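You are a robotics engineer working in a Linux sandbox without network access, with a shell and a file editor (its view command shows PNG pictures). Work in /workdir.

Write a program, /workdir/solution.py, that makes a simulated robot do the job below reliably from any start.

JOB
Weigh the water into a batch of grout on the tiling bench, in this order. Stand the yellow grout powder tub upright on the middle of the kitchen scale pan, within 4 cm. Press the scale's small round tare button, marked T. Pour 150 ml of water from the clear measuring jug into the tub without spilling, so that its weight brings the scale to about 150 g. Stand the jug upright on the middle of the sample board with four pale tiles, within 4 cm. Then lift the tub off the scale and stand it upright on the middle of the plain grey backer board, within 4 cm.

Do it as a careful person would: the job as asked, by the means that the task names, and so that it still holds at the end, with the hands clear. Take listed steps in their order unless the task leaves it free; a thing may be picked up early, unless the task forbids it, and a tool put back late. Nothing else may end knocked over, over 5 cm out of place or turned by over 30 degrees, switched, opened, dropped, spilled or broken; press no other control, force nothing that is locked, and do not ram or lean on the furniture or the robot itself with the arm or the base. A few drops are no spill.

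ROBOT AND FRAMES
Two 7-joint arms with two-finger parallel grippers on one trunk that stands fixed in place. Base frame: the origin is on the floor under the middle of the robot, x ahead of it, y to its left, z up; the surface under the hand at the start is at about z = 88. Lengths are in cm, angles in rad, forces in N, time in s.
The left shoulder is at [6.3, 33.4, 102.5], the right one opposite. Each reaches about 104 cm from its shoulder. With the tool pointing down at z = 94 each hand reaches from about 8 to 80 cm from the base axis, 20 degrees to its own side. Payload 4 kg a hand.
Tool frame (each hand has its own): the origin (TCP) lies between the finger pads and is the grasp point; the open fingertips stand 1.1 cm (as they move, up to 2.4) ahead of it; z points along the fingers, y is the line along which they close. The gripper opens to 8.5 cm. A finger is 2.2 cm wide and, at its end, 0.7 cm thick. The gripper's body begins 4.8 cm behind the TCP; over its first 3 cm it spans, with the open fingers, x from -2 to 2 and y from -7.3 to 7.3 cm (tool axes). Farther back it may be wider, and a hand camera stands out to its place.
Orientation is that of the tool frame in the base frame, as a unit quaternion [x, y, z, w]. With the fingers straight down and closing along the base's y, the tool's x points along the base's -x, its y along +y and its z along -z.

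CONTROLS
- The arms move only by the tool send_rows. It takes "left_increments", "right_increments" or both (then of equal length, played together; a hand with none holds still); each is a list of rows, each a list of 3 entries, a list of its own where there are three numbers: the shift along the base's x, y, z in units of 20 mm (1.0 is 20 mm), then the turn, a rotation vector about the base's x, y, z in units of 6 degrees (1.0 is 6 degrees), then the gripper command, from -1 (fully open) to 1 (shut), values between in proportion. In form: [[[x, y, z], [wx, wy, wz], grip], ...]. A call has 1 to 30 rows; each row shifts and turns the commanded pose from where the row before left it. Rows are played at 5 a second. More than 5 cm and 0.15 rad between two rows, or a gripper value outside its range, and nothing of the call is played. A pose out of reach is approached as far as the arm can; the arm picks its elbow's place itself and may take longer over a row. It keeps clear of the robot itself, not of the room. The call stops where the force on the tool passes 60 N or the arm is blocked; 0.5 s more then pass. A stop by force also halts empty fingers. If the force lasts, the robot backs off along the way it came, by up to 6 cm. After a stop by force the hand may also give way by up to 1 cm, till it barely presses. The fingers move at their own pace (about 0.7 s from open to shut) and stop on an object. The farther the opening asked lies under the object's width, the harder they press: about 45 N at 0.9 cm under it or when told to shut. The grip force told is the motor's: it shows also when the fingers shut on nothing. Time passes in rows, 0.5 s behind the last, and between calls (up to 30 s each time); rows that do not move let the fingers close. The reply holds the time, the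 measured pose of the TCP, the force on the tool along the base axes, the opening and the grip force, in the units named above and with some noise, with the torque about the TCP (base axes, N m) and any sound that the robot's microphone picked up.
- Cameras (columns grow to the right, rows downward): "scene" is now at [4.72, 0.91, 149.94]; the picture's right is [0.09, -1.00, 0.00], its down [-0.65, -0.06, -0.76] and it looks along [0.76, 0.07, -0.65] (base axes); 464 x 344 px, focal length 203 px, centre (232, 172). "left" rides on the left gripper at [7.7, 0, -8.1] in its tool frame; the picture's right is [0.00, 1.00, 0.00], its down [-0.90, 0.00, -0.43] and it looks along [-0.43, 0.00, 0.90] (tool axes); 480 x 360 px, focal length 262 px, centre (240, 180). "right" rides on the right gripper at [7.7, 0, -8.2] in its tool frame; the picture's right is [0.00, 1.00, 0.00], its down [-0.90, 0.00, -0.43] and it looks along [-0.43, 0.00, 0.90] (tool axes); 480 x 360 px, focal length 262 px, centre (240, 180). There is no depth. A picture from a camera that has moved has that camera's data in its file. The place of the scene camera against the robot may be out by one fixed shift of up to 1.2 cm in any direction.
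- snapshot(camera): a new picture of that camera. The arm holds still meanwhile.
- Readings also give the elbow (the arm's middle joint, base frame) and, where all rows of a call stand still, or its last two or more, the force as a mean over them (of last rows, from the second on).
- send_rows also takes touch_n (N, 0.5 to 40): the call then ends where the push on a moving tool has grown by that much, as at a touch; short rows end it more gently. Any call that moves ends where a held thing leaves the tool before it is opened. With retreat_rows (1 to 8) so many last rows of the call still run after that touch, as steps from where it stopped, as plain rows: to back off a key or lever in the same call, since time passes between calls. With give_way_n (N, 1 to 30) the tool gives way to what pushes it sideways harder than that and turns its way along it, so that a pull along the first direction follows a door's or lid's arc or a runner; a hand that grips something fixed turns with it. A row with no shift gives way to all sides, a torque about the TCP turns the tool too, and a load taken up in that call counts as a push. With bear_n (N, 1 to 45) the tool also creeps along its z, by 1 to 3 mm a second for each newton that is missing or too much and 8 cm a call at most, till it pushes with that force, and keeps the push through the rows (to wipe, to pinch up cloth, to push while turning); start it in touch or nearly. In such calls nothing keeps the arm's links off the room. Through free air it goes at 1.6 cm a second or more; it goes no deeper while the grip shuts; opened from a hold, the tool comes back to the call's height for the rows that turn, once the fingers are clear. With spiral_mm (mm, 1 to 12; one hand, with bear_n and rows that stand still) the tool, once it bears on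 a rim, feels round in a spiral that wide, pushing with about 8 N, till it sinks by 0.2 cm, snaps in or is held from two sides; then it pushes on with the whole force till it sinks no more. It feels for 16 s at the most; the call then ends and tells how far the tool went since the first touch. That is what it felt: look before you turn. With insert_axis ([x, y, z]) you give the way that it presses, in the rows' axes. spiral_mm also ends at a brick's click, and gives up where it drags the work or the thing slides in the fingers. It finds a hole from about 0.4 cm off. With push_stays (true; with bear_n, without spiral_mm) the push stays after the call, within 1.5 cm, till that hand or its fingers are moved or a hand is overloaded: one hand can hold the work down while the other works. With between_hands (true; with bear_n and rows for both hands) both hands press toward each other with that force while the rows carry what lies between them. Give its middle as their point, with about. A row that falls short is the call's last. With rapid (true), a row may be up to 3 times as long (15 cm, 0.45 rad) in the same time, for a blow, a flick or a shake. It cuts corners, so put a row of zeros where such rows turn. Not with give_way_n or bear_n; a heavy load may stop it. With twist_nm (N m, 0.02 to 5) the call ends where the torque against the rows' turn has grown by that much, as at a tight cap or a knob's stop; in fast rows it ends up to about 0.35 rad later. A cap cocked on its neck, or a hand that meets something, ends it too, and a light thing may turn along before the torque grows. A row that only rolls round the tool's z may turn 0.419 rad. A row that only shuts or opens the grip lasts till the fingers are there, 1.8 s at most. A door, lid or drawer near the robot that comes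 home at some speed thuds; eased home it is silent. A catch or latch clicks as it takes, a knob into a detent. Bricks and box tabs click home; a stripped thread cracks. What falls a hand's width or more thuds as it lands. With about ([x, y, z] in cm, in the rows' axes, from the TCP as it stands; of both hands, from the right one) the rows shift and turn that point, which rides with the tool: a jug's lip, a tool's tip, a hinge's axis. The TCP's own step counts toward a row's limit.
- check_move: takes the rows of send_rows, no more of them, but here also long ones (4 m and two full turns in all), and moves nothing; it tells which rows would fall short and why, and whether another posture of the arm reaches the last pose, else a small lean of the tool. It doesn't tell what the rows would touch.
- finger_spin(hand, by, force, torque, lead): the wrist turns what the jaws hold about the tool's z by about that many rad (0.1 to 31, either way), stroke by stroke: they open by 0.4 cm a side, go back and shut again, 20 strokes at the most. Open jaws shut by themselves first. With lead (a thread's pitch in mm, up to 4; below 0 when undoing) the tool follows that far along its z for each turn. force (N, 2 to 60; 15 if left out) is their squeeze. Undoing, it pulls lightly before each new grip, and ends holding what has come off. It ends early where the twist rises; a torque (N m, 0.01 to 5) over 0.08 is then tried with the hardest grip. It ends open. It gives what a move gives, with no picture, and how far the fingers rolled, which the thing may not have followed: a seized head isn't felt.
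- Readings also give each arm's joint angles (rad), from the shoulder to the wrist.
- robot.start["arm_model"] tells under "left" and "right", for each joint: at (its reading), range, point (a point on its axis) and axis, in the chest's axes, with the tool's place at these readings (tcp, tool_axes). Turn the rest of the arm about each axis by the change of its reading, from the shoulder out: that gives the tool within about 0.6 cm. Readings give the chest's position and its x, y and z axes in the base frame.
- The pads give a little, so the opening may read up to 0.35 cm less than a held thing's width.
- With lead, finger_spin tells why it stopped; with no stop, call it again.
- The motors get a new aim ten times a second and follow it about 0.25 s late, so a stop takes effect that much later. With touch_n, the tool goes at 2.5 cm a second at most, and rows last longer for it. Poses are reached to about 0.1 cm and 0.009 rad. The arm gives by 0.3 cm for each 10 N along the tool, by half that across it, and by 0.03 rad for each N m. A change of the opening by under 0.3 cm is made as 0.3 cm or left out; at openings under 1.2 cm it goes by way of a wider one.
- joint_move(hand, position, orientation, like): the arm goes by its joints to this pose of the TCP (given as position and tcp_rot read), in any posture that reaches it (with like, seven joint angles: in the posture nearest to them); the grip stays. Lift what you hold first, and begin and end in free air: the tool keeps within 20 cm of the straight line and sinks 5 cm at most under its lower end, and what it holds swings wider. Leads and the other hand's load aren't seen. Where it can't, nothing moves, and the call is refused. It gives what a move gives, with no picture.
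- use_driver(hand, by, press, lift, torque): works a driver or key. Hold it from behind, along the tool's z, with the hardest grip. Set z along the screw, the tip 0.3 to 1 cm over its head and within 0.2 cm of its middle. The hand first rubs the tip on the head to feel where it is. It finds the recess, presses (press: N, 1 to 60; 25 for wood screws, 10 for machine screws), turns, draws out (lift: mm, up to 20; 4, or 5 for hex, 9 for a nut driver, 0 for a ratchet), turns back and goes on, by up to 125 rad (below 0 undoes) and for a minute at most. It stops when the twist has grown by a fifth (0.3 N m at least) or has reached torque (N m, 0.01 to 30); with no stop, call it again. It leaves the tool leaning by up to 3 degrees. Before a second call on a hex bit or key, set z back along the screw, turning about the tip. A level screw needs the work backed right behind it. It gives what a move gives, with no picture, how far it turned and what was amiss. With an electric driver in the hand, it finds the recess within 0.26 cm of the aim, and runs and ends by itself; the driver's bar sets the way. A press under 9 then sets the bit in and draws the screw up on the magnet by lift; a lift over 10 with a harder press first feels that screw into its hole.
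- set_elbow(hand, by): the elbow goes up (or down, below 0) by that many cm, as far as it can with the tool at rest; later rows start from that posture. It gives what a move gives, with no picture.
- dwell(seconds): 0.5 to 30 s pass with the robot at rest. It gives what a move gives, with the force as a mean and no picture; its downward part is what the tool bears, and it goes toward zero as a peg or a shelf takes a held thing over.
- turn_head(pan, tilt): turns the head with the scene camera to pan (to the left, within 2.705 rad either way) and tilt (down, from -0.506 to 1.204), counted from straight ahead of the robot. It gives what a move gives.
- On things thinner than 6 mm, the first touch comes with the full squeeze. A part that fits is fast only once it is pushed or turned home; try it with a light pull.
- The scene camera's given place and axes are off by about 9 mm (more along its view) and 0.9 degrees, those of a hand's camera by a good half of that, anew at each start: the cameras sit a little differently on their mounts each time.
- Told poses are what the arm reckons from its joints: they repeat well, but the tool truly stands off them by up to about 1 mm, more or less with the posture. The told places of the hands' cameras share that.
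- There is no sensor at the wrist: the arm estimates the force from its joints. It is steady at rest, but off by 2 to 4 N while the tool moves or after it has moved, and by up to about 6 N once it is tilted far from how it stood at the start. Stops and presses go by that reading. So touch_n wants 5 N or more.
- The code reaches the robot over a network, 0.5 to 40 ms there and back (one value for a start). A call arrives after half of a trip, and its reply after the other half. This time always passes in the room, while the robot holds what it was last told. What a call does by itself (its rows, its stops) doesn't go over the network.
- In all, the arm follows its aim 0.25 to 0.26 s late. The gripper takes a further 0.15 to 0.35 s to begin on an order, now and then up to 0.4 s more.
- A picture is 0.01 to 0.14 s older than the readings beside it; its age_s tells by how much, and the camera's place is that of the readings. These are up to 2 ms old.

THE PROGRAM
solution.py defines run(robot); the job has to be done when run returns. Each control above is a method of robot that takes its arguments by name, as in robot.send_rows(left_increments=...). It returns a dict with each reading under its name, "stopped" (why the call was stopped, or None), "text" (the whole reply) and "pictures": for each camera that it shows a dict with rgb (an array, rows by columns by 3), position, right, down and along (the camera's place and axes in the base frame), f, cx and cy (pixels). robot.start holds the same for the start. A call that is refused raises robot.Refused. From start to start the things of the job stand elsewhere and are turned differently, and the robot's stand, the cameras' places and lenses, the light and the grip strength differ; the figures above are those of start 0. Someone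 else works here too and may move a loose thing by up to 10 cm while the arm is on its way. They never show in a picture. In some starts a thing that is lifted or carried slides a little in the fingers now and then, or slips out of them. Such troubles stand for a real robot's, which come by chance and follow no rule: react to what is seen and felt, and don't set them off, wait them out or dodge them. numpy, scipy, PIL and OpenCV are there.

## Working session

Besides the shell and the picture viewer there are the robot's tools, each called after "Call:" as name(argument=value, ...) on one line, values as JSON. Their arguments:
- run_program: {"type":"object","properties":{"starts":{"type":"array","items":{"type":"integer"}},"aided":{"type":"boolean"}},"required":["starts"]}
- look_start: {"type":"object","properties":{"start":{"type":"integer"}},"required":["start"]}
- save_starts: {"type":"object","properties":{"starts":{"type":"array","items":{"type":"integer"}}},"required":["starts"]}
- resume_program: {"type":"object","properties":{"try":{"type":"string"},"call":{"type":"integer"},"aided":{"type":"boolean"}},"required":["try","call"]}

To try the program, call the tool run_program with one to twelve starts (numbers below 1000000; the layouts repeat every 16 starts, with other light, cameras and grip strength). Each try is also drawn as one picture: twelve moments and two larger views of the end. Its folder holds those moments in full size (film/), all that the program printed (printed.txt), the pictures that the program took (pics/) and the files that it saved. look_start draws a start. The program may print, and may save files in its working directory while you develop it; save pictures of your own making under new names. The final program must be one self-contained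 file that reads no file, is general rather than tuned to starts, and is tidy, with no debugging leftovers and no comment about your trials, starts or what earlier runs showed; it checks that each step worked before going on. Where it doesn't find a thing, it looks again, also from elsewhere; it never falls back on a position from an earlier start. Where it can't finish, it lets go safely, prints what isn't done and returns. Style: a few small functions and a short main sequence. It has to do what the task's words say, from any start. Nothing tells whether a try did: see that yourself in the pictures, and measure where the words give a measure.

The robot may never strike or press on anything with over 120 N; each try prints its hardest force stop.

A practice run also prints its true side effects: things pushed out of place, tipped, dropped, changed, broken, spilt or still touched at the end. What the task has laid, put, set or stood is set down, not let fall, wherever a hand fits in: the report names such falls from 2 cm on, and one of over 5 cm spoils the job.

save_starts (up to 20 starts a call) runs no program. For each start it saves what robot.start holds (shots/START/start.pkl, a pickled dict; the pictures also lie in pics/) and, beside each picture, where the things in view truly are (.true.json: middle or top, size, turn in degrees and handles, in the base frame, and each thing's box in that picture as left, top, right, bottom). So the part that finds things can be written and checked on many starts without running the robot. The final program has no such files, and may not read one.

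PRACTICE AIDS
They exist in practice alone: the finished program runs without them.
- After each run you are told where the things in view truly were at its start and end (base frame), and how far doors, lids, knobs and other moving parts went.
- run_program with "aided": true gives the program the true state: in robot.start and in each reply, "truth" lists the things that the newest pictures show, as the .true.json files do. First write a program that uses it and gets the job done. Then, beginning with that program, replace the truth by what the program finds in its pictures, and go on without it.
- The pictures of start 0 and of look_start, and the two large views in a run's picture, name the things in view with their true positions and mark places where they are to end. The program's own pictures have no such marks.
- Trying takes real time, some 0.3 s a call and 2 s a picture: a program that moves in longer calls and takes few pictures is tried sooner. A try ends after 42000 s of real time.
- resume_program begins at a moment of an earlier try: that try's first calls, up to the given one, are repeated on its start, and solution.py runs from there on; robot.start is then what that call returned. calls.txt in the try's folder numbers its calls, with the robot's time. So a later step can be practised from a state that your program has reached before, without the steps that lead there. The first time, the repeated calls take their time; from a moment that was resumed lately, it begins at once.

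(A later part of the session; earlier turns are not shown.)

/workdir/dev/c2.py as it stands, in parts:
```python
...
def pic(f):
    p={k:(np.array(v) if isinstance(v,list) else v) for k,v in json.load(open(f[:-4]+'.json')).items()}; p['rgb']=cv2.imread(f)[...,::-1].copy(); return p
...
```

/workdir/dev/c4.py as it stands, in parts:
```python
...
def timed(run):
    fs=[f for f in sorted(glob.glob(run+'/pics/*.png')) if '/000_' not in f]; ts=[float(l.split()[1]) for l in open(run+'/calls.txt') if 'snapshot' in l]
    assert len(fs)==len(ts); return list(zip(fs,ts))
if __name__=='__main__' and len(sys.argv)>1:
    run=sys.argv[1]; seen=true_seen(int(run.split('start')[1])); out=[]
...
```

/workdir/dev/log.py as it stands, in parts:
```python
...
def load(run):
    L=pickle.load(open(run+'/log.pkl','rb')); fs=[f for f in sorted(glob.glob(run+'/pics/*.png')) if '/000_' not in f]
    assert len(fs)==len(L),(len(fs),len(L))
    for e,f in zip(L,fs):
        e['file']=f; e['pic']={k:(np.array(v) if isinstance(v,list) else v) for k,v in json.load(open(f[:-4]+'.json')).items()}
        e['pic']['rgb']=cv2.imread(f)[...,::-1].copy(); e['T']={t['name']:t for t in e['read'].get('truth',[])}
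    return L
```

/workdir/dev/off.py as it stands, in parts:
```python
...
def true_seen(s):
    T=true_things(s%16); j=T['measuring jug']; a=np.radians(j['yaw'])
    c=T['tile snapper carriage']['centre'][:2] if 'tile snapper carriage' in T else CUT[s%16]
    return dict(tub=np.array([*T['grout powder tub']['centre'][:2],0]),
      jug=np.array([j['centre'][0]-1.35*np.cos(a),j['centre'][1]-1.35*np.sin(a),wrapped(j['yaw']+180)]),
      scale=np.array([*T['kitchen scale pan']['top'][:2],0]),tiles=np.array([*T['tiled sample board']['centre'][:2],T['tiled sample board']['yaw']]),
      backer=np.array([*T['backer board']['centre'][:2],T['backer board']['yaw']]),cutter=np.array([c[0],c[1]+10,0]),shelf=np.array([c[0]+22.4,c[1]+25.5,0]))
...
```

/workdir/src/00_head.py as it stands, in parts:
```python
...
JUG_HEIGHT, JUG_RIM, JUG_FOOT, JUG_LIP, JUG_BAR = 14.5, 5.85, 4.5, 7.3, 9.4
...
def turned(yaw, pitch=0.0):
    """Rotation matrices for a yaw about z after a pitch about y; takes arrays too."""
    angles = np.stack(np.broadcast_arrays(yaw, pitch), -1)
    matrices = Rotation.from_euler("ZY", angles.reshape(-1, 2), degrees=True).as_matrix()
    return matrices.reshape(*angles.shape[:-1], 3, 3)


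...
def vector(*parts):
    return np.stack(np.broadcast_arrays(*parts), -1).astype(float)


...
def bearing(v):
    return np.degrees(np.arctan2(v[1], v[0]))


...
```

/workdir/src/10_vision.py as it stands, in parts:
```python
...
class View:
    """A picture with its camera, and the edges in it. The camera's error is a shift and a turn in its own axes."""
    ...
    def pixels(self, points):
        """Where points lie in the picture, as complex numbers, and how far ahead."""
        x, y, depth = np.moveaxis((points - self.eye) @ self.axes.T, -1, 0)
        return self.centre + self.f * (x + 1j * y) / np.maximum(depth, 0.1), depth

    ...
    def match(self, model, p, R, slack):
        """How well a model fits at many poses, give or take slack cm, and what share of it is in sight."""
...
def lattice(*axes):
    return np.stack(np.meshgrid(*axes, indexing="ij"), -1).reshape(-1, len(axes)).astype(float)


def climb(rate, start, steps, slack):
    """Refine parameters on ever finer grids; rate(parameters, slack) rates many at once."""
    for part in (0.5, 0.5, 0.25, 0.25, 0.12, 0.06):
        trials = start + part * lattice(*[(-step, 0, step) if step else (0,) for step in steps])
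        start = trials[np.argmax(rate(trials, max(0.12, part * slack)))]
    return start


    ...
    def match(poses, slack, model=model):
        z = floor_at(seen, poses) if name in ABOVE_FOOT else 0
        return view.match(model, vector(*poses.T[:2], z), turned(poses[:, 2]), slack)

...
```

View /workdir/dev/m2.png

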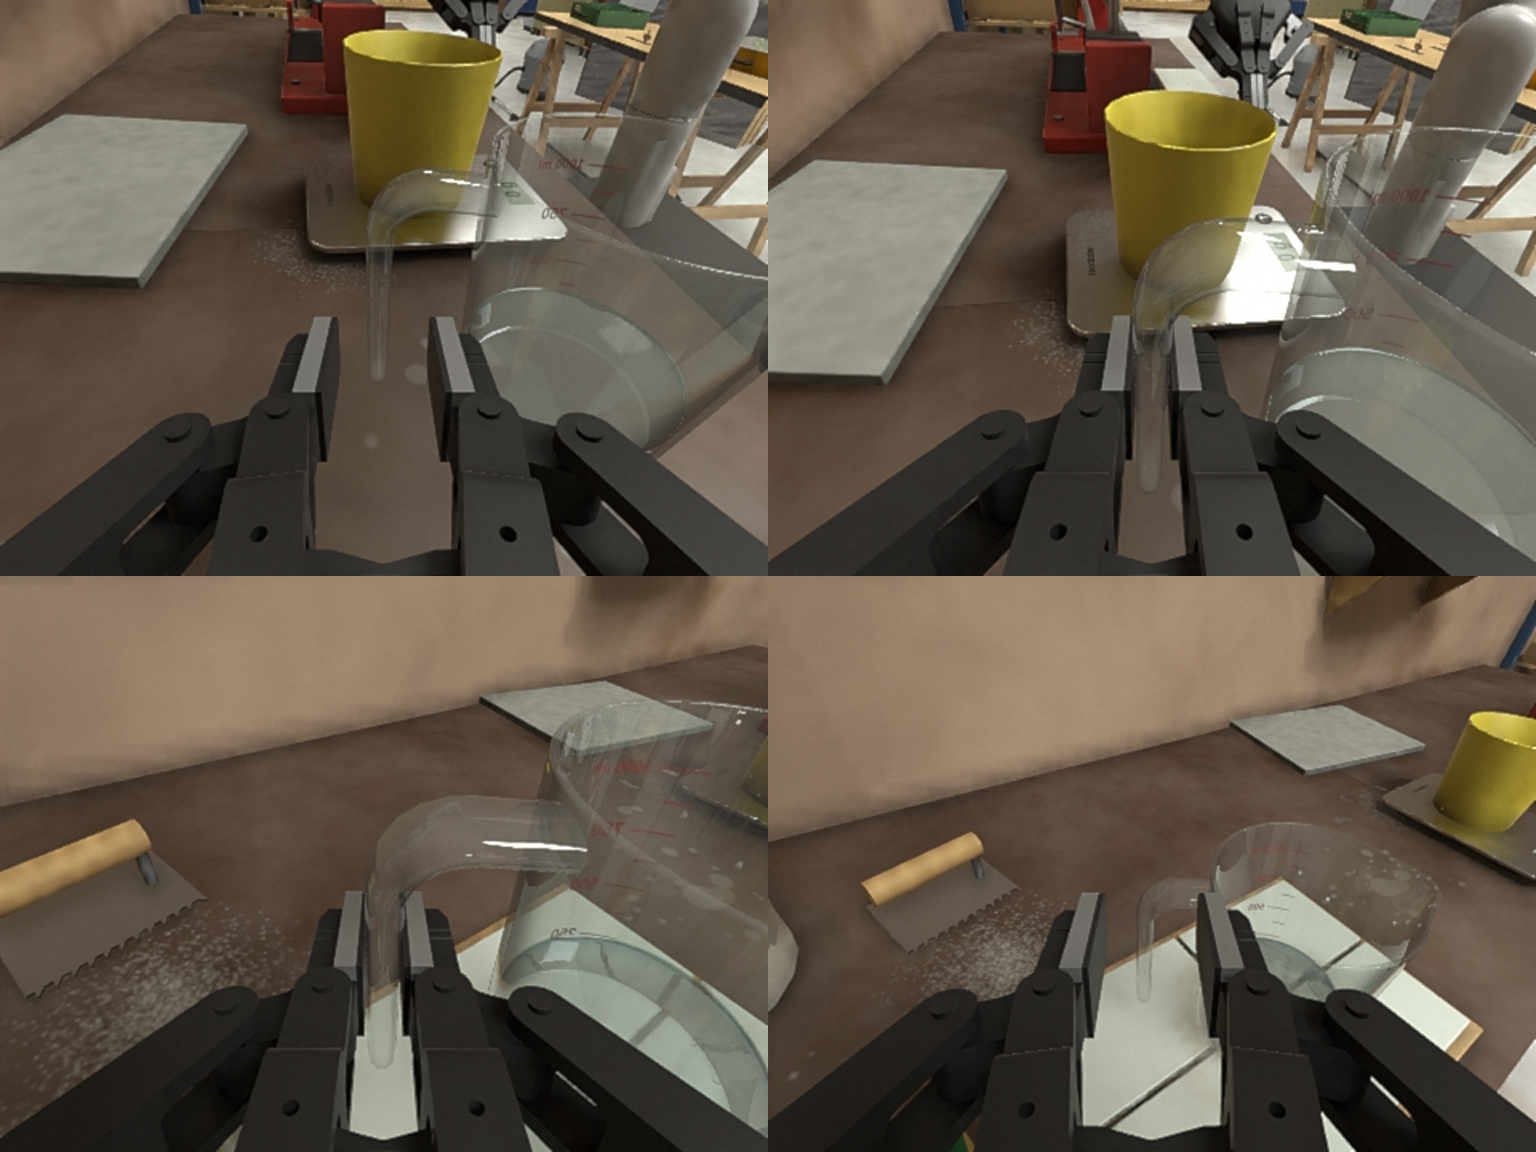

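```bash
cd /workdir && cat > dev/l2.py <<'EOF'
exec(open('dev/c4.py').read().split("if __name__")[0])
def wall(f,seen,guess,z0):
    p=pic(f); v=View(p,np.zeros(6))
    rate=lambda P,s:v.match(jug_model,vector(P[:,0],P[:,1],z0),turned(P[:,2]),s)[0]
    pose=guess
    toward=bearing(v.eye[:2]-pose[:2])
    A=np.radians(toward+180+np.linspace(75,-75,200)); Z=np.linspace(14.5,0,435)
    a,z=np.meshgrid(A,Z); r=JUG_FOOT+(JUG_RIM-JUG_FOOT)*z/JUG_HEIGHT-0.15
    pts=vector(pose[0]+r*np.cos(a),pose[1]+r*np.sin(a),z0+z); px,d=v.pixels(pts)
    return cv2.remap(p['rgb'][...,::-1].copy(),px.real.astype('f'),px.imag.astype('f'),cv2.INTER_CUBIC)
def jug_views(run):
    st=int(run.split('start')[1]); seen=true_seen(st); T=timed(run)
    cams=[f.split('_')[-1][0] for f,t in T]
    groups=[list(g) for _,g in itertools.groupby(range(len(T)),key=lambda i:cams[i])]; g=max(groups,key=len)
    return seen,T,g
out=[]
for run in sorted(glob.glob(sys.argv[1]+'*')):
    seen,T,g=jug_views(run)
    L=[(i,f) for i,(f,t) in enumerate(T) if 'left' in f]
    before=[f for i,f in L if i<g[0]]; after=[f for i,f in L if i>g[-1]]
    def h(f): return pic(f)['position']
    print(run[-4:],[(f.split('/')[-1][:3],round(float(h(f)[2]),1)) for f in before[-8:]],'|',[(f.split('/')[-1][:3],round(float(h(f)[2]),1)) for f in after[:12]])
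EOF
python dev/l2.py runs/016_ | cut -c1-400; sed -n 1,200p src/30_bot.py
```

```text
1013 [('130', 124.7), ('158', 125.8), ('173', 121.5), ('176', 110.8), ('180', 112.9), ('183', 113.0), ('186', 113.2), ('189', 113.5)] | [('249', 113.4), ('252', 113.4), ('255', 113.4), ('258', 113.4), ('261', 113.5), ('264', 113.4), ('266', 113.4), ('272', 123.6)]
1017 [('120', 125.7), ('148', 126.8), ('163', 121.8), ('166', 111.0), ('170', 113.1), ('173', 113.1), ('176', 113.4), ('179', 113.7)] | [('237', 113.5), ('240', 113.5), ('243', 113.6), ('246', 113.6), ('249', 113.5), ('252', 113.6), ('254', 113.5), ('260', 124.6)]


# ---------------------------------------------------------------- moving

class Bot:
    """The robot with its latest readings, what it holds, its cameras' errors and how well it has seen things."""

    def __init__(self, robot):
        self.robot, self.last = robot, dict(robot.start)
        self.arms = {hand: Arm(robot.start, hand) for hand in HANDS}
        self.grip, self.held, self.plan = dict.fromkeys(HANDS, -1.0), None, None
        self.errors, self.doubts = dict.fromkeys(("scene", *HANDS), np.zeros(6)), {}
        self.random = np.random.default_rng(0)

    def call(self, control, **arguments):
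        self.last.update(getattr(self.robot, control)(**arguments))
        return self.last["stopped"]

    def other(self, hand):
        return "left" if hand == "right" else "right"

    def joints(self, hand):
        return np.array(self.last[hand + "_joint angles"])

    def balls(self, hand):
        return self.arms[hand].balls(self.joints(hand)[None])[0]

    def pose(self, hand):
        return np.array(self.last[hand + "_position"]), Rotation.from_quat(self.last[hand + "_tcp_rot"]).as_matrix()

    def rows(self, hand, p, R, start=None, split=True):
        """Rows that lead through poses, from a start pose or else from where the tool is."""
        rows, (p0, R0) = [], start or self.pose(hand)
        for p1, R1 in zip(p, R):
            shift, turn = p1 - p0, Rotation.from_matrix(R1 @ R0.T).as_rotvec()
            n = 1 + split * int(max(np.linalg.norm(shift) / 4.8, np.linalg.norm(turn) / 0.145))
            rows += [[(shift / n / 2).tolist(), (np.degrees(turn) / n / 6).tolist(), self.grip[hand]]] * n
            p0, R0 = p1, R1
        return rows

    def play(self, hand, rows, **options):
        """Send rows; returns why they were stopped, or None."""
        for first in range(0, len(rows), 30):
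            stopped = self.call("send_rows", **{hand + "_increments": rows[first:first + 30]}, **options)
            if stopped:
                return stopped
        return None

    def shift(self, hand, by, **options):
        p, R = self.pose(hand)
        return self.play(hand, self.rows(hand, [p + by], [R]), **options)

    def fingers(self, hand, opening):
        """Drive the fingers to an opening in cm; returns the opening they reach."""
        self.grip[hand] = 1 - opening / 4.25
        self.play(hand, [[[0, 0, 0], [0, 0, 0], self.grip[hand]]])
        return self.last[hand + "_opening"]

    def swing(self, hand, p, R, posture):
        """Go to a pose by the joints; returns whether the arm got there."""
        try:
            stopped = self.call("joint_move", hand=hand, position=p.tolist(),
                                orientation=Rotation.from_matrix(R).as_quat().tolist(), like=posture.tolist())
        except self.robot.Refused:
            return False
        return not stopped

    def look(self, camera):
        self.call("snapshot", camera=camera)
        return self.last["pictures"][camera]


def move(bot, plan, keys, **options):
    """Send a plan's hand through keys; returns why it was stopped, or None."""
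    poses = tool_poses(np.reshape(keys, (-1, 5)), plan.offset, plan.frame) if len(keys) else ([], [])
    return bot.play(plan.hand, bot.rows(plan.hand, *poses), **options)


def go(bot, plan, keys, step=3.0, turn=6.0, **options):
    """Follow keys from the first on, in rows of a given shift and turn at most."""
    return move(bot, plan, between(keys, step, turn)[0], **options)


def reachable(bot, plan):
    keys = np.repeat(plan.keys, 2, 0)
    rows = bot.rows(plan.hand, *tool_poses((keys[1:-1] + keys[2:]) / 2, plan.offset, plan.frame), split=False)
    return "fall short" not in bot.robot.check_move(**{plan.hand + "_increments": rows})["text"]


def begin(bot, plans, what):
    """Bring a hand to the start of the best plan that the robot confirms it can follow."""
    tried = []
    for plan in plans:
        if len(tried) < 8 and all(plan.hand != old.hand or abs(plan.dice - old.dice).max() > 0.15 for old in tried):
            if tried and plan.hand != tried[-1].hand:
                park(bot, tried[-1].hand)
            tried.append(plan)
            p, R = tool_poses(plan.keys[0], plan.offset, plan.frame)
            if bot.swing(plan.hand, p, R, plan.posture) and reachable(bot, plan):
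                return plan
    raise Trouble(f"found no safe way to {what}")


def park(bot, hand):
    """Put a hand up at its own side, out of the way and out of the head's view."""
    p, R = np.array([36, 58 * HANDS[hand], 126.0]), tool_frame(25 * HANDS[hand], 25)
    now = bot.pose(hand)[0]
    if np.linalg.norm(now - p) < 1:
        return
    if now[2] < 116:
        bot.shift(hand, [min(0, 52 - now[0]), 0, 0])
        bot.shift(hand, [0, 0, 116 - now[2]])
    if not bot.swing(hand, p, R, bot.arms[hand].posture(p[None], R[None], False)[0][0]):
        bot.play(hand, bot.rows(hand, [p], [R]))Traceback (most recent call last):
  File "/workdir/dev/l2.py", line 18, in <module>
    seen,T,g=jug_views(run)
             ~~~~~~~~~^^^^^
  File "/workdir/dev/l2.py", line 12, in jug_views
    st=int(run.split('start')[1]); seen=true_seen(st); T=timed(run)
                                                         ~~~~~^^^^^
  File "<string>", line 10, in timed
FileNotFoundError: [Errno 2] No such file or directory: 'runs/016_start1018/calls.txt'
```

```bash
cd /workdir && cat > dev/l2.py <<'EOF'
exec(open('dev/c4.py').read().split("if __name__")[0])
def jug_pose(v,guess,z0):
    rate=lambda P,s:v.match(jug_model,vector(P[:,0],P[:,1],P[:,3]),turned(P[:,2]),s)[0]-0.02*abs(P[:,3]-z0)
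    tr=lattice(guess[0]+np.arange(-2,2.1,.5),guess[1]+np.arange(-2,2.1,.5),guess[2],[z0])
    b=tr[np.argmax(rate(tr,0.5))]
    return climb(rate,b,(0.6,0.6,6,0.6),0.6)
out=[]
for run in sorted(glob.glob(sys.argv[1]+'*')):
    fs=[f for f in sorted(glob.glob(run+'/pics/*.png')) if '/000_' not in f]; cams=[f.split('_')[-1][0] for f in fs]
    groups=[list(g) for _,g in itertools.groupby(range(len(fs)),key=lambda i:cams[i])]; g=max(groups,key=len)
    L=[(i,f,pic(f)['position'][2]) for i,f in enumerate(fs) if 'left' in f]
    before=[(f,z) for i,f,z in L if i<g[0]]; after=[(f,z) for i,f,z in L if i>g[-1]]
    k=max(i for i in range(1,len(before)) if before[i][1]<before[i-1][1]-5); a=before[k][0]
    k=[i for i in range(1,len(after)) if after[i][1]>after[i-1][1]+5]; b=after[k[0]-1][0]
    row=[]
    for f in (a,b):
        im=cv2.imread(f); row.append(im)
    print(run[-4:],a[-12:],b[-12:])
    cv2.imwrite(f'dev/lv_{run[-4:]}.png',np.hstack(row))
    out.append(np.hstack(row))
cv2.imwrite('dev/m2.png',np.vstack([np.hstack(out[i:i+2]) for i in range(0,len(out)-1,2)]))
EOF
python dev/l2.py runs/016_
```

```text
1013 176_left.png 266_left.png
1017 166_left.png 254_left.png
1018 175_left.png 267_left.png
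1019 133_left.png 225_left.png
1020 163_left.png 248_left.png
1021 165_left.png 256_left.png
1022 134_left.png 220_left.png
1023 146_left.png 234_left.png
1024 143_left.png 234_left.png
1025 179_left.png 267_left.png
1026 166_left.png 258_left.png
1027 139_left.png 225_left.png
```

View /workdir/dev/m2.png

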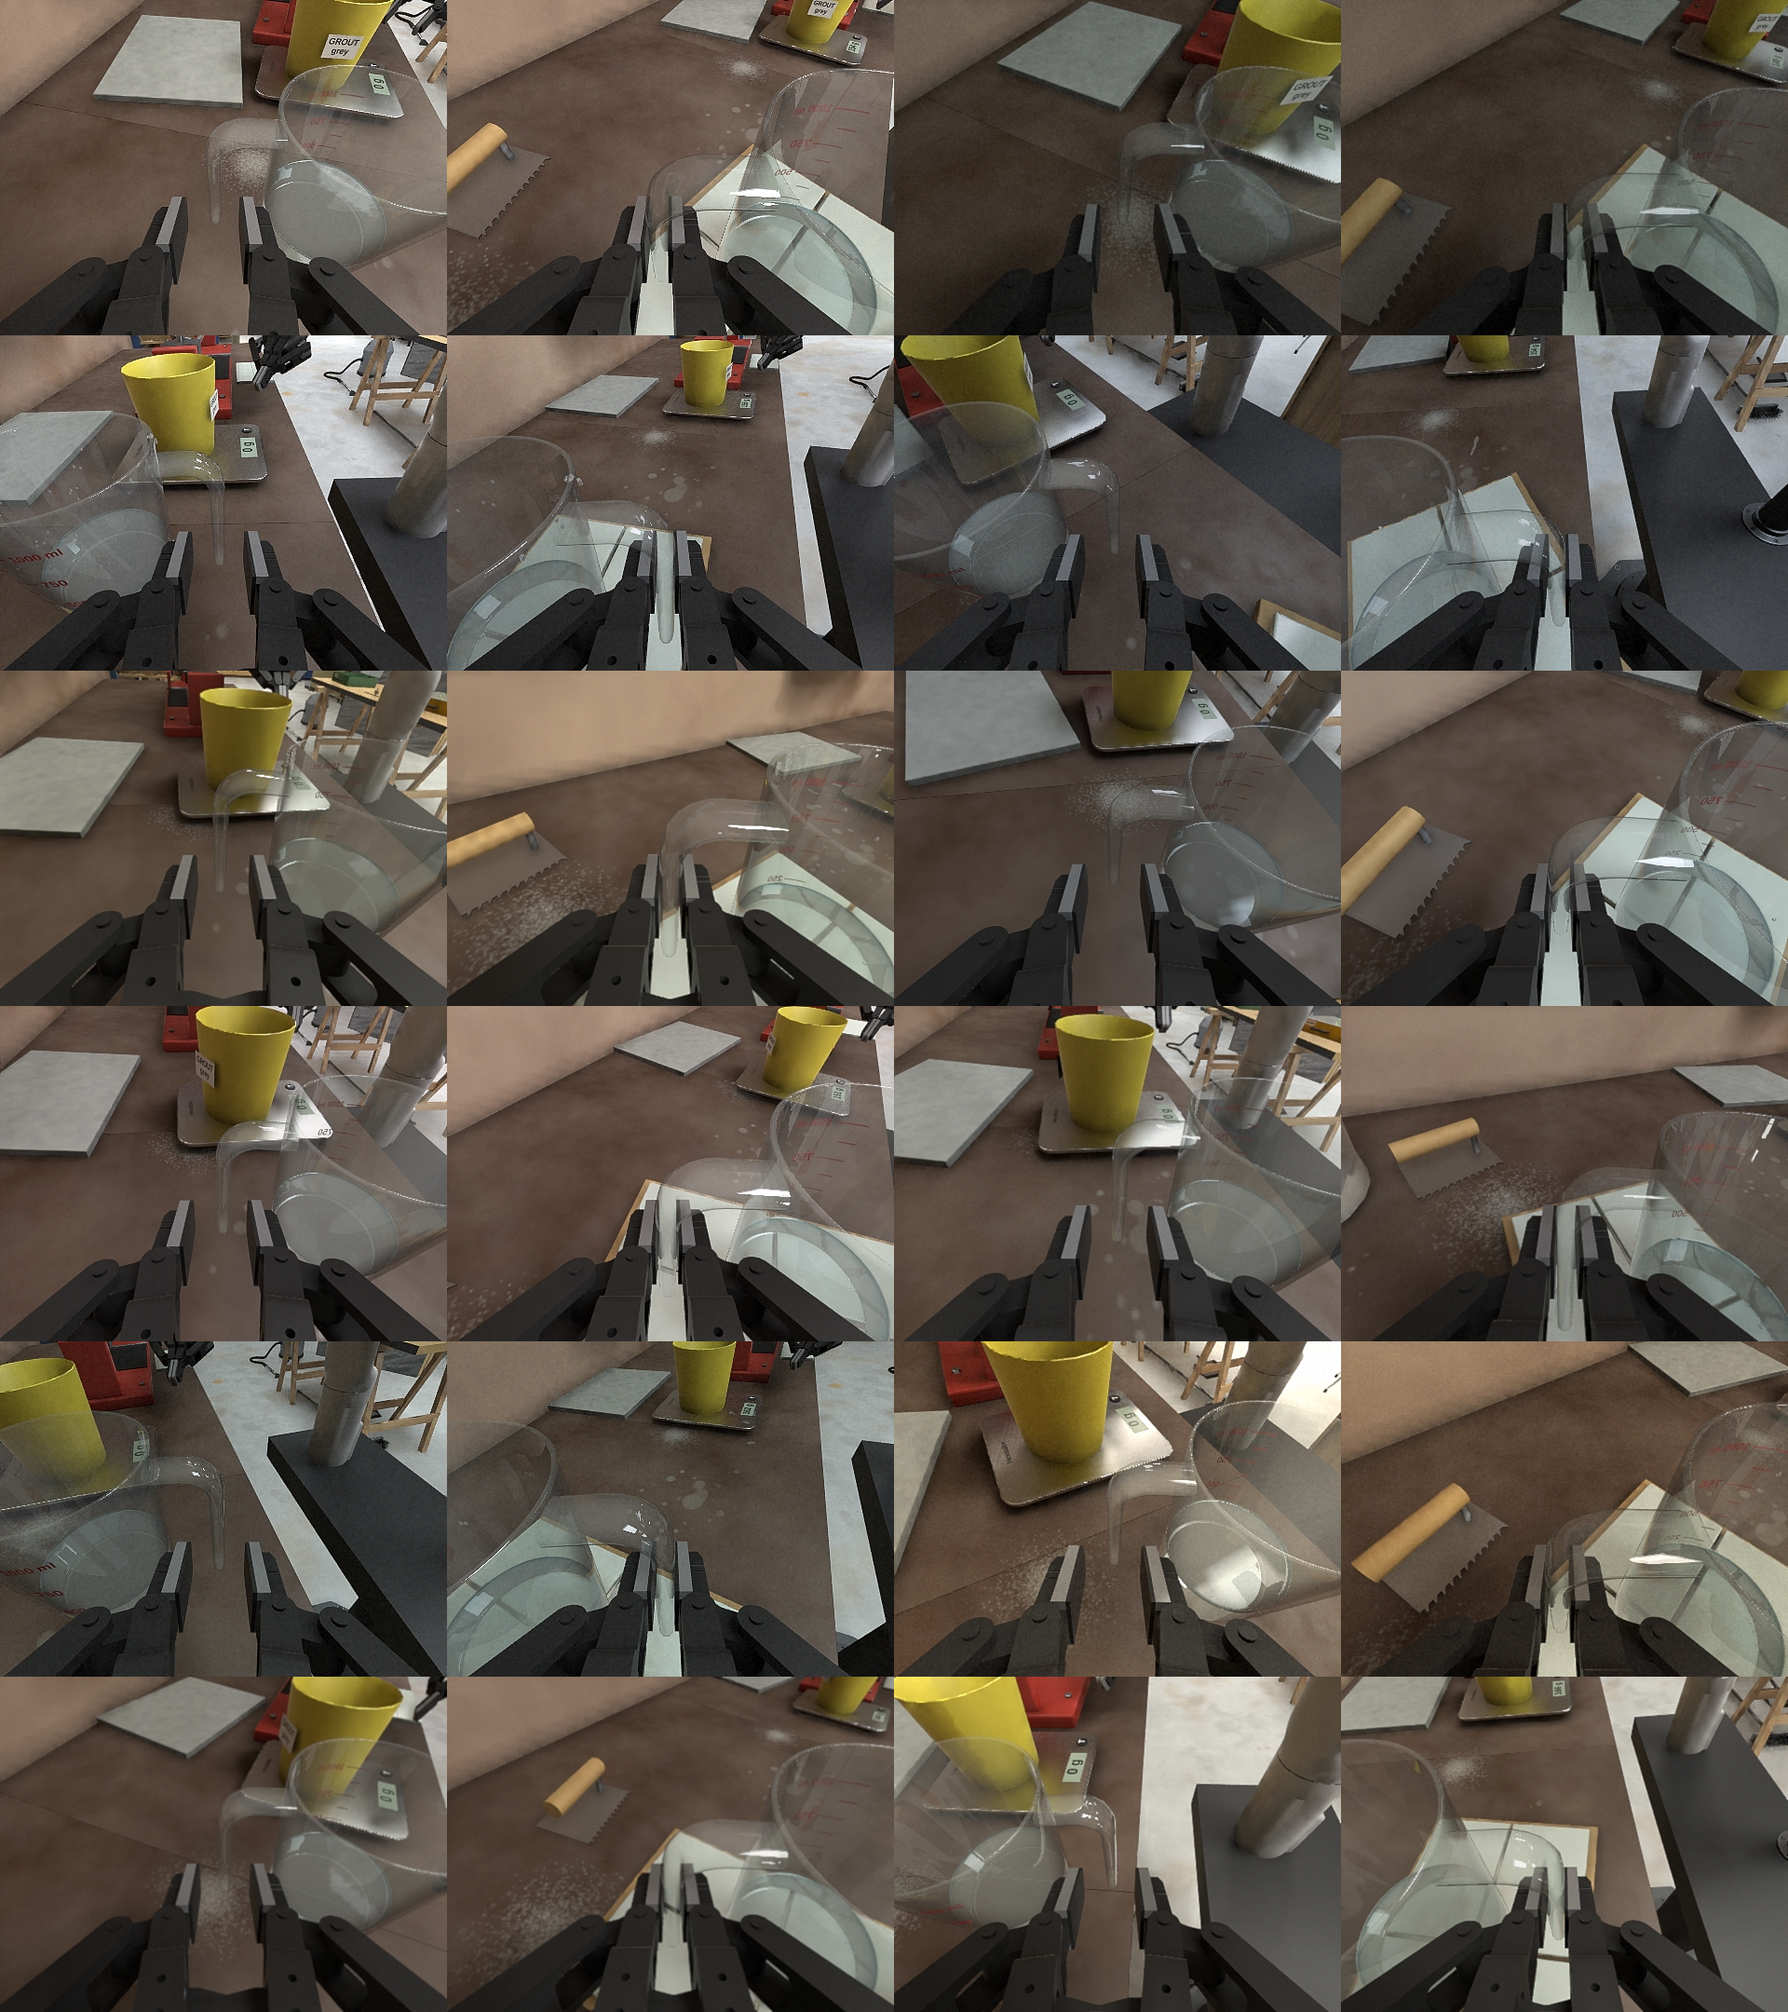

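```bash
cd /workdir && cat > dev/l3.py <<'EOF'
exec(open('dev/c4.py').read().split("if __name__")[0])
out=[]
for n in (1013,1017,1020,1021,1022,1023,1025,1026):
    run=f'runs/016_start{n}'
    fs=[f for f in sorted(glob.glob(run+'/pics/*.png')) if '/000_' not in f]; cams=[f.split('_')[-1][0] for f in fs]
    groups=[list(g) for _,g in itertools.groupby(range(len(fs)),key=lambda i:cams[i])]; g=max(groups,key=len)
    L=[(i,f,pic(f)['position'][2]) for i,f in enumerate(fs) if 'left' in f]
    before=[(f,z) for i,f,z in L if i<g[0]]; after=[(f,z) for i,f,z in L if i>g[-1]]
    k=max(i for i in range(1,len(before)) if before[i][1]<before[i-1][1]-5)
    while before[k][1]<before[k-1][1]-1: k+=1
    a=before[k][0]
    k=[i for i in range(1,len(after)) if after[i][1]>after[i-1][1]+5]; b=after[k[0]-1][0]
    row=[]
    for f in (a,b):
        im=cv2.imread(f)[130:260,300:420].astype(np.float32)
        im=np.clip((im-im.mean())/im.std()*55+128,0,255).astype(np.uint8)
        im=cv2.resize(im,None,fx=4,fy=4,interpolation=cv2.INTER_CUBIC)
        for y in range(0,520,40): cv2.line(im,(0,y),(8,y),(0,255,255)); cv2.putText(im,str(130+y//4),(10,y+4),0,0.35,(0,255,255))
        cv2.putText(im,f'{n} {f[-12:-9]}',(350,20),0,0.6,(0,255,255),2); row.append(im)
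    out.append(np.hstack(row))
cv2.imwrite('dev/m2.png',np.vstack([np.hstack(out[i:i+2]) for i in range(0,4,2)]))
cv2.imwrite('dev/m3.png',np.vstack([np.hstack(out[i:i+2]) for i in range(4,8,2)]))
EOF
python dev/l3.py
```

```text
(no output)
```

View /workdir/dev/m2.png

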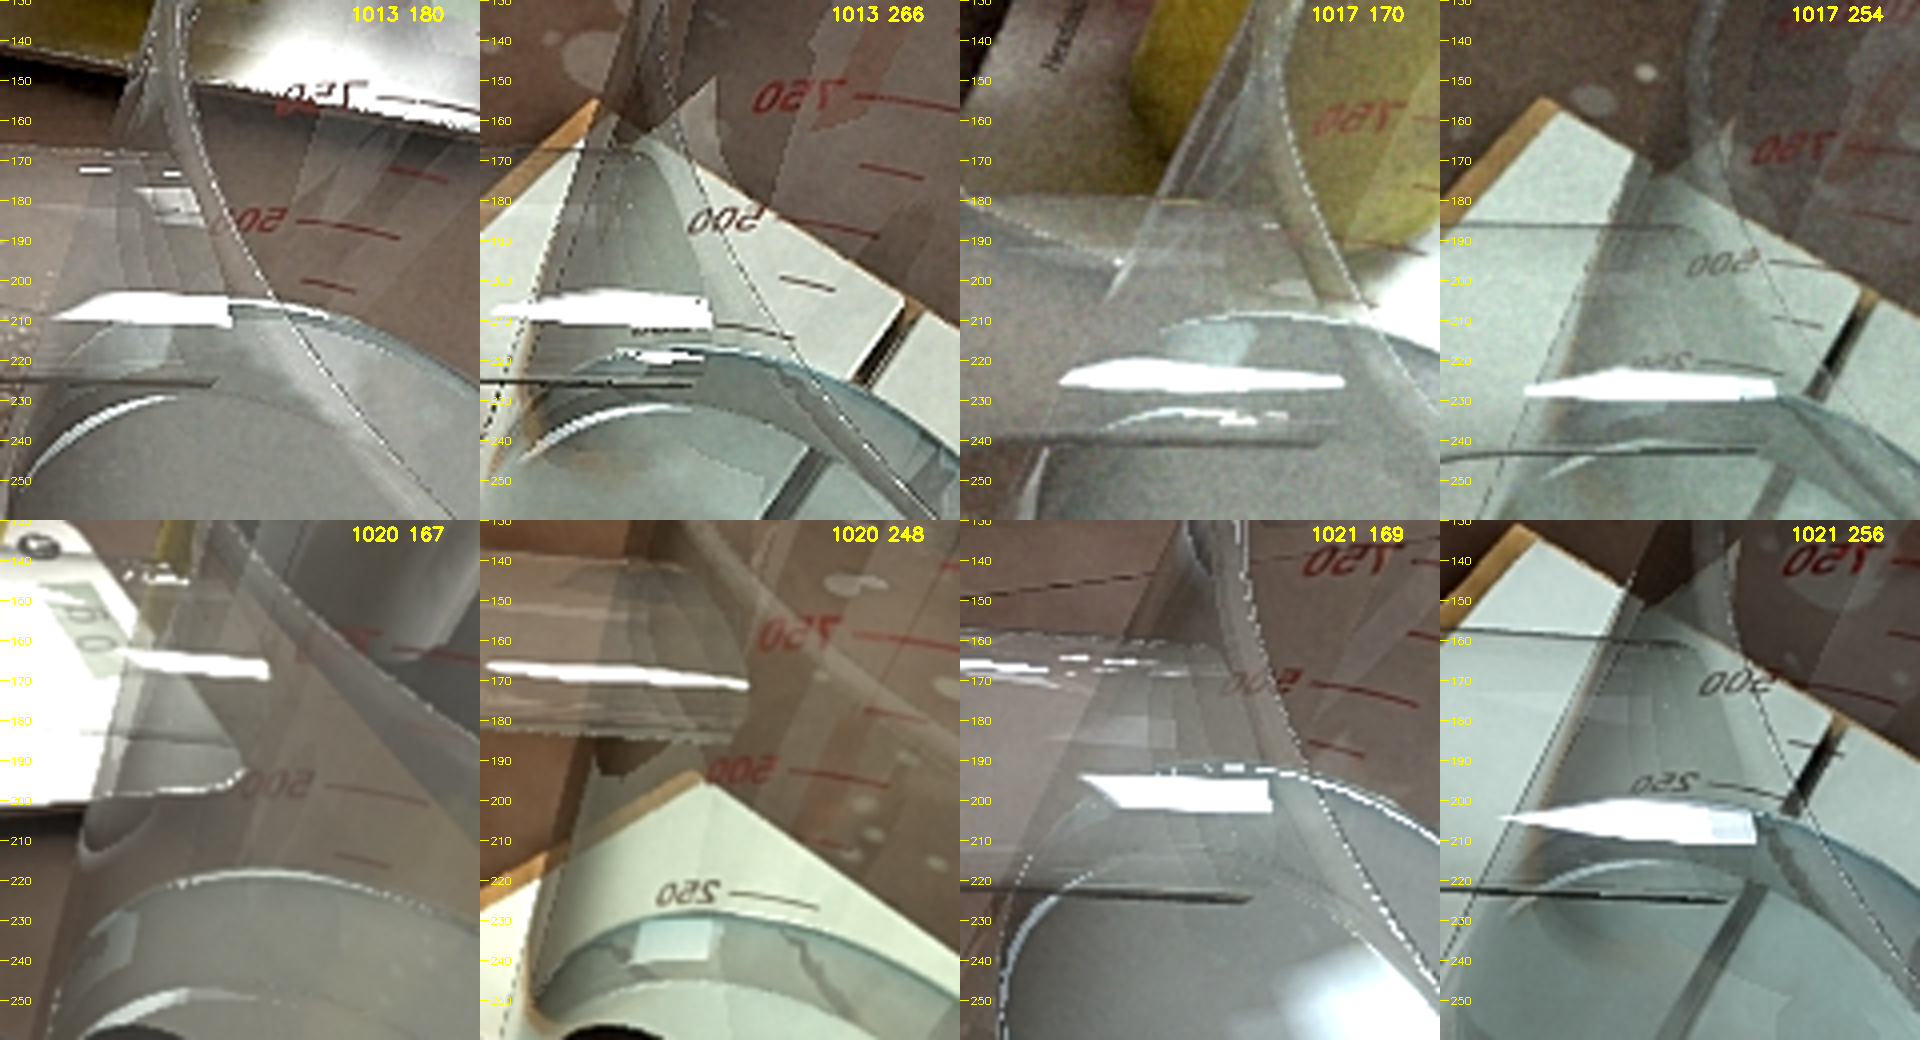

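View /workdir/dev/m3.png

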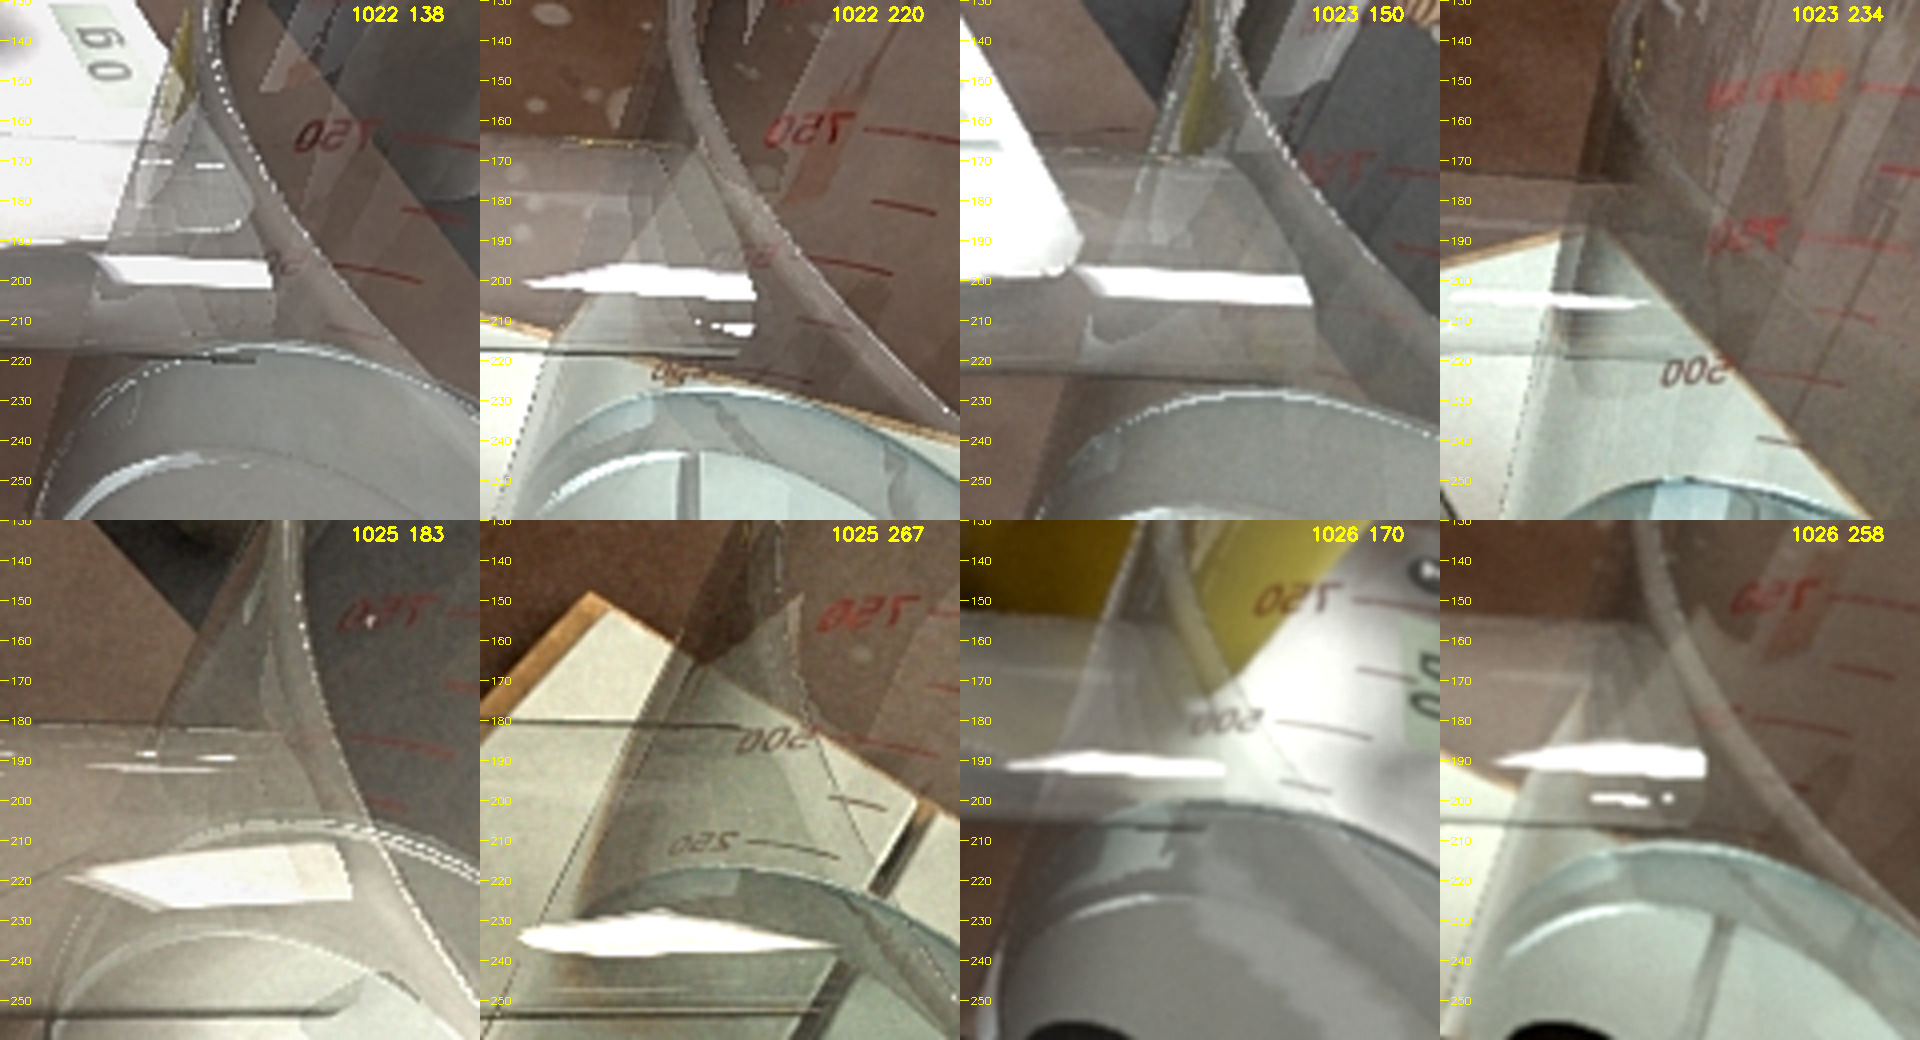

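```bash
cd /workdir && python - <<'EOF'
import json
T=json.load(open('shots/0/pics/000_scene.true.json'))
for t in T['things']:
    if 'jug' in t['name'] or 'tub' in t['name'] or 'water' in t['name']: print(t)
EOF
cat > dev/l4.py <<'EOF'
exec(open('dev/c4.py').read().split("if __name__")[0])
def fit_jug(v,guess,z0,yaws=range(0,360,10),span=3):
    rate=lambda P,s:v.match(jug_model,vector(P[:,0],P[:,1],P[:,3]),turned(P[:,2]),s)[0]
    xy=lattice(guess[0]+np.arange(-span,span+.1,.4),guess[1]+np.arange(-span,span+.1,.4),[0],[z0])
    b=xy[np.argmax(v.match(jug_body,vector(xy[:,0],xy[:,1],xy[:,3]),turned(xy[:,2]),0.4)[0])]
    tr=lattice([b[0]],[b[1]],yaws,[z0]); b=tr[np.argmax(rate(tr,0.5))]
    b=climb(rate,b,(0.6,0.6,8,0.8),0.5)
    return climb(rate,b,(0.2,0.2,3,0.3),0.2)
def unwrap(p,v,pose,wide=80,dr=0.0):
    toward=bearing(v.eye[:2]-pose[:2])
    A=np.radians(toward+180+np.linspace(wide,-wide,300)); Z=np.linspace(15,0,601)
    a,z=np.meshgrid(A,Z); r=JUG_FOOT+(JUG_RIM-0.15-JUG_FOOT)*z/JUG_HEIGHT+dr
    px,d=v.pixels(vector(pose[0]+r*np.cos(a),pose[1]+r*np.sin(a),pose[3]+z))
    im=cv2.remap(p['rgb'][...,::-1].copy(),px.real.astype('f'),px.imag.astype('f'),cv2.INTER_CUBIC).astype('f')
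    im=np.clip((im-im.mean())/im.std()*50+128,0,255).astype(np.uint8)
    for k in range(16): cv2.line(im,(0,600-40*k),(10,600-40*k),(0,255,255)); cv2.putText(im,str(k),(12,604-40*k),0,0.35,(0,255,255))
    return im
def pairs(run):
    fs=[f for f in sorted(glob.glob(run+'/pics/*.png')) if '/000_' not in f]; cams=[f.split('_')[-1][0] for f in fs]
    groups=[list(g) for _,g in itertools.groupby(range(len(fs)),key=lambda i:cams[i])]; g=max(groups,key=len)
    L=[(i,f,pic(f)['position'][2]) for i,f in enumerate(fs) if 'left' in f]
    before=[(f,z) for i,f,z in L if i<g[0]]; after=[(f,z) for i,f,z in L if i>g[-1]]
    k=max(i for i in range(1,len(before)) if before[i][1]<before[i-1][1]-5)
    k2=[i for i in range(1,len(after)) if after[i][1]>after[i-1][1]+5]
    return before[k-1][0],before[k][0],after[k2[0]][0]
if __name__=='__main__':
  out=[]
  for n in map(int,sys.argv[1:]):
    run=f'runs/016_start{n}'; seen=true_seen(n); row=[]
    for f,g,z0 in zip(pairs(run),(seen['jug'],seen['jug'],seen['tiles']),(88,88,90)):
        p=pic(f); v=View(p,np.zeros(6)); pose=fit_jug(v,g,z0); print(n,f[-12:],pose)
        im=unwrap(p,v,pose); cv2.putText(im,f'{n} {f[-12:-9]}',(150,20),0,0.6,(0,255,255),2); row.append(im)
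    out.append(np.hstack(row))
  cv2.imwrite('dev/m2.png',np.vstack([np.hstack(out[i:i+2]) for i in range(0,len(out),2)]))
EOF
python dev/l4.py 1013 1020 1021 1026
```

```text
{'name': 'grout powder tub', 'centre': [75.0, -4.6, 94.0], 'size': [12.0, 11.7, 12.0], 'yaw': 49.0, 'tilt': 0, 'foot_top_z': [88.0, 100.0], 'box': [249, 142, 279, 180]}
{'name': 'measuring jug', 'centre': [47.5, -1.5, 95.2], 'size': [17.3, 12.0, 14.5], 'yaw': 166.0, 'tilt': 0, 'foot_top_z': [88.0, 102.5], 'handles': [[39.7, 0.5, 96.0]], 'box': [237, 177, 277, 238]}
1013 173_left.png [ 49.05  -9.56 193.52  87.67]
1013 176_left.png [ 49.02  -9.46 192.78  87.87]
1013 272_left.png [ 38.29  22.19 212.78  89.67]
1020 160_left.png [ 44.09   9.22 171.52  88.43]
1020 163_left.png [ 43.99   9.14 169.34  88.38]
1020 254_left.png [ 42.57  36.1  235.52  90.33]
1021 162_left.png [ 43.5    1.07 169.34  88.05]
1021 165_left.png [ 43.39   1.14 168.96  88.07]
1021 262_left.png [ 39.92  28.22 217.34  90.08]
1026 163_left.png [ 39.63 -20.88 201.88  87.79]
1026 166_left.png [ 39.76 -21.31 201.52  87.55]
1026 264_left.png [ 35.22  30.95 214.    89.77]
```

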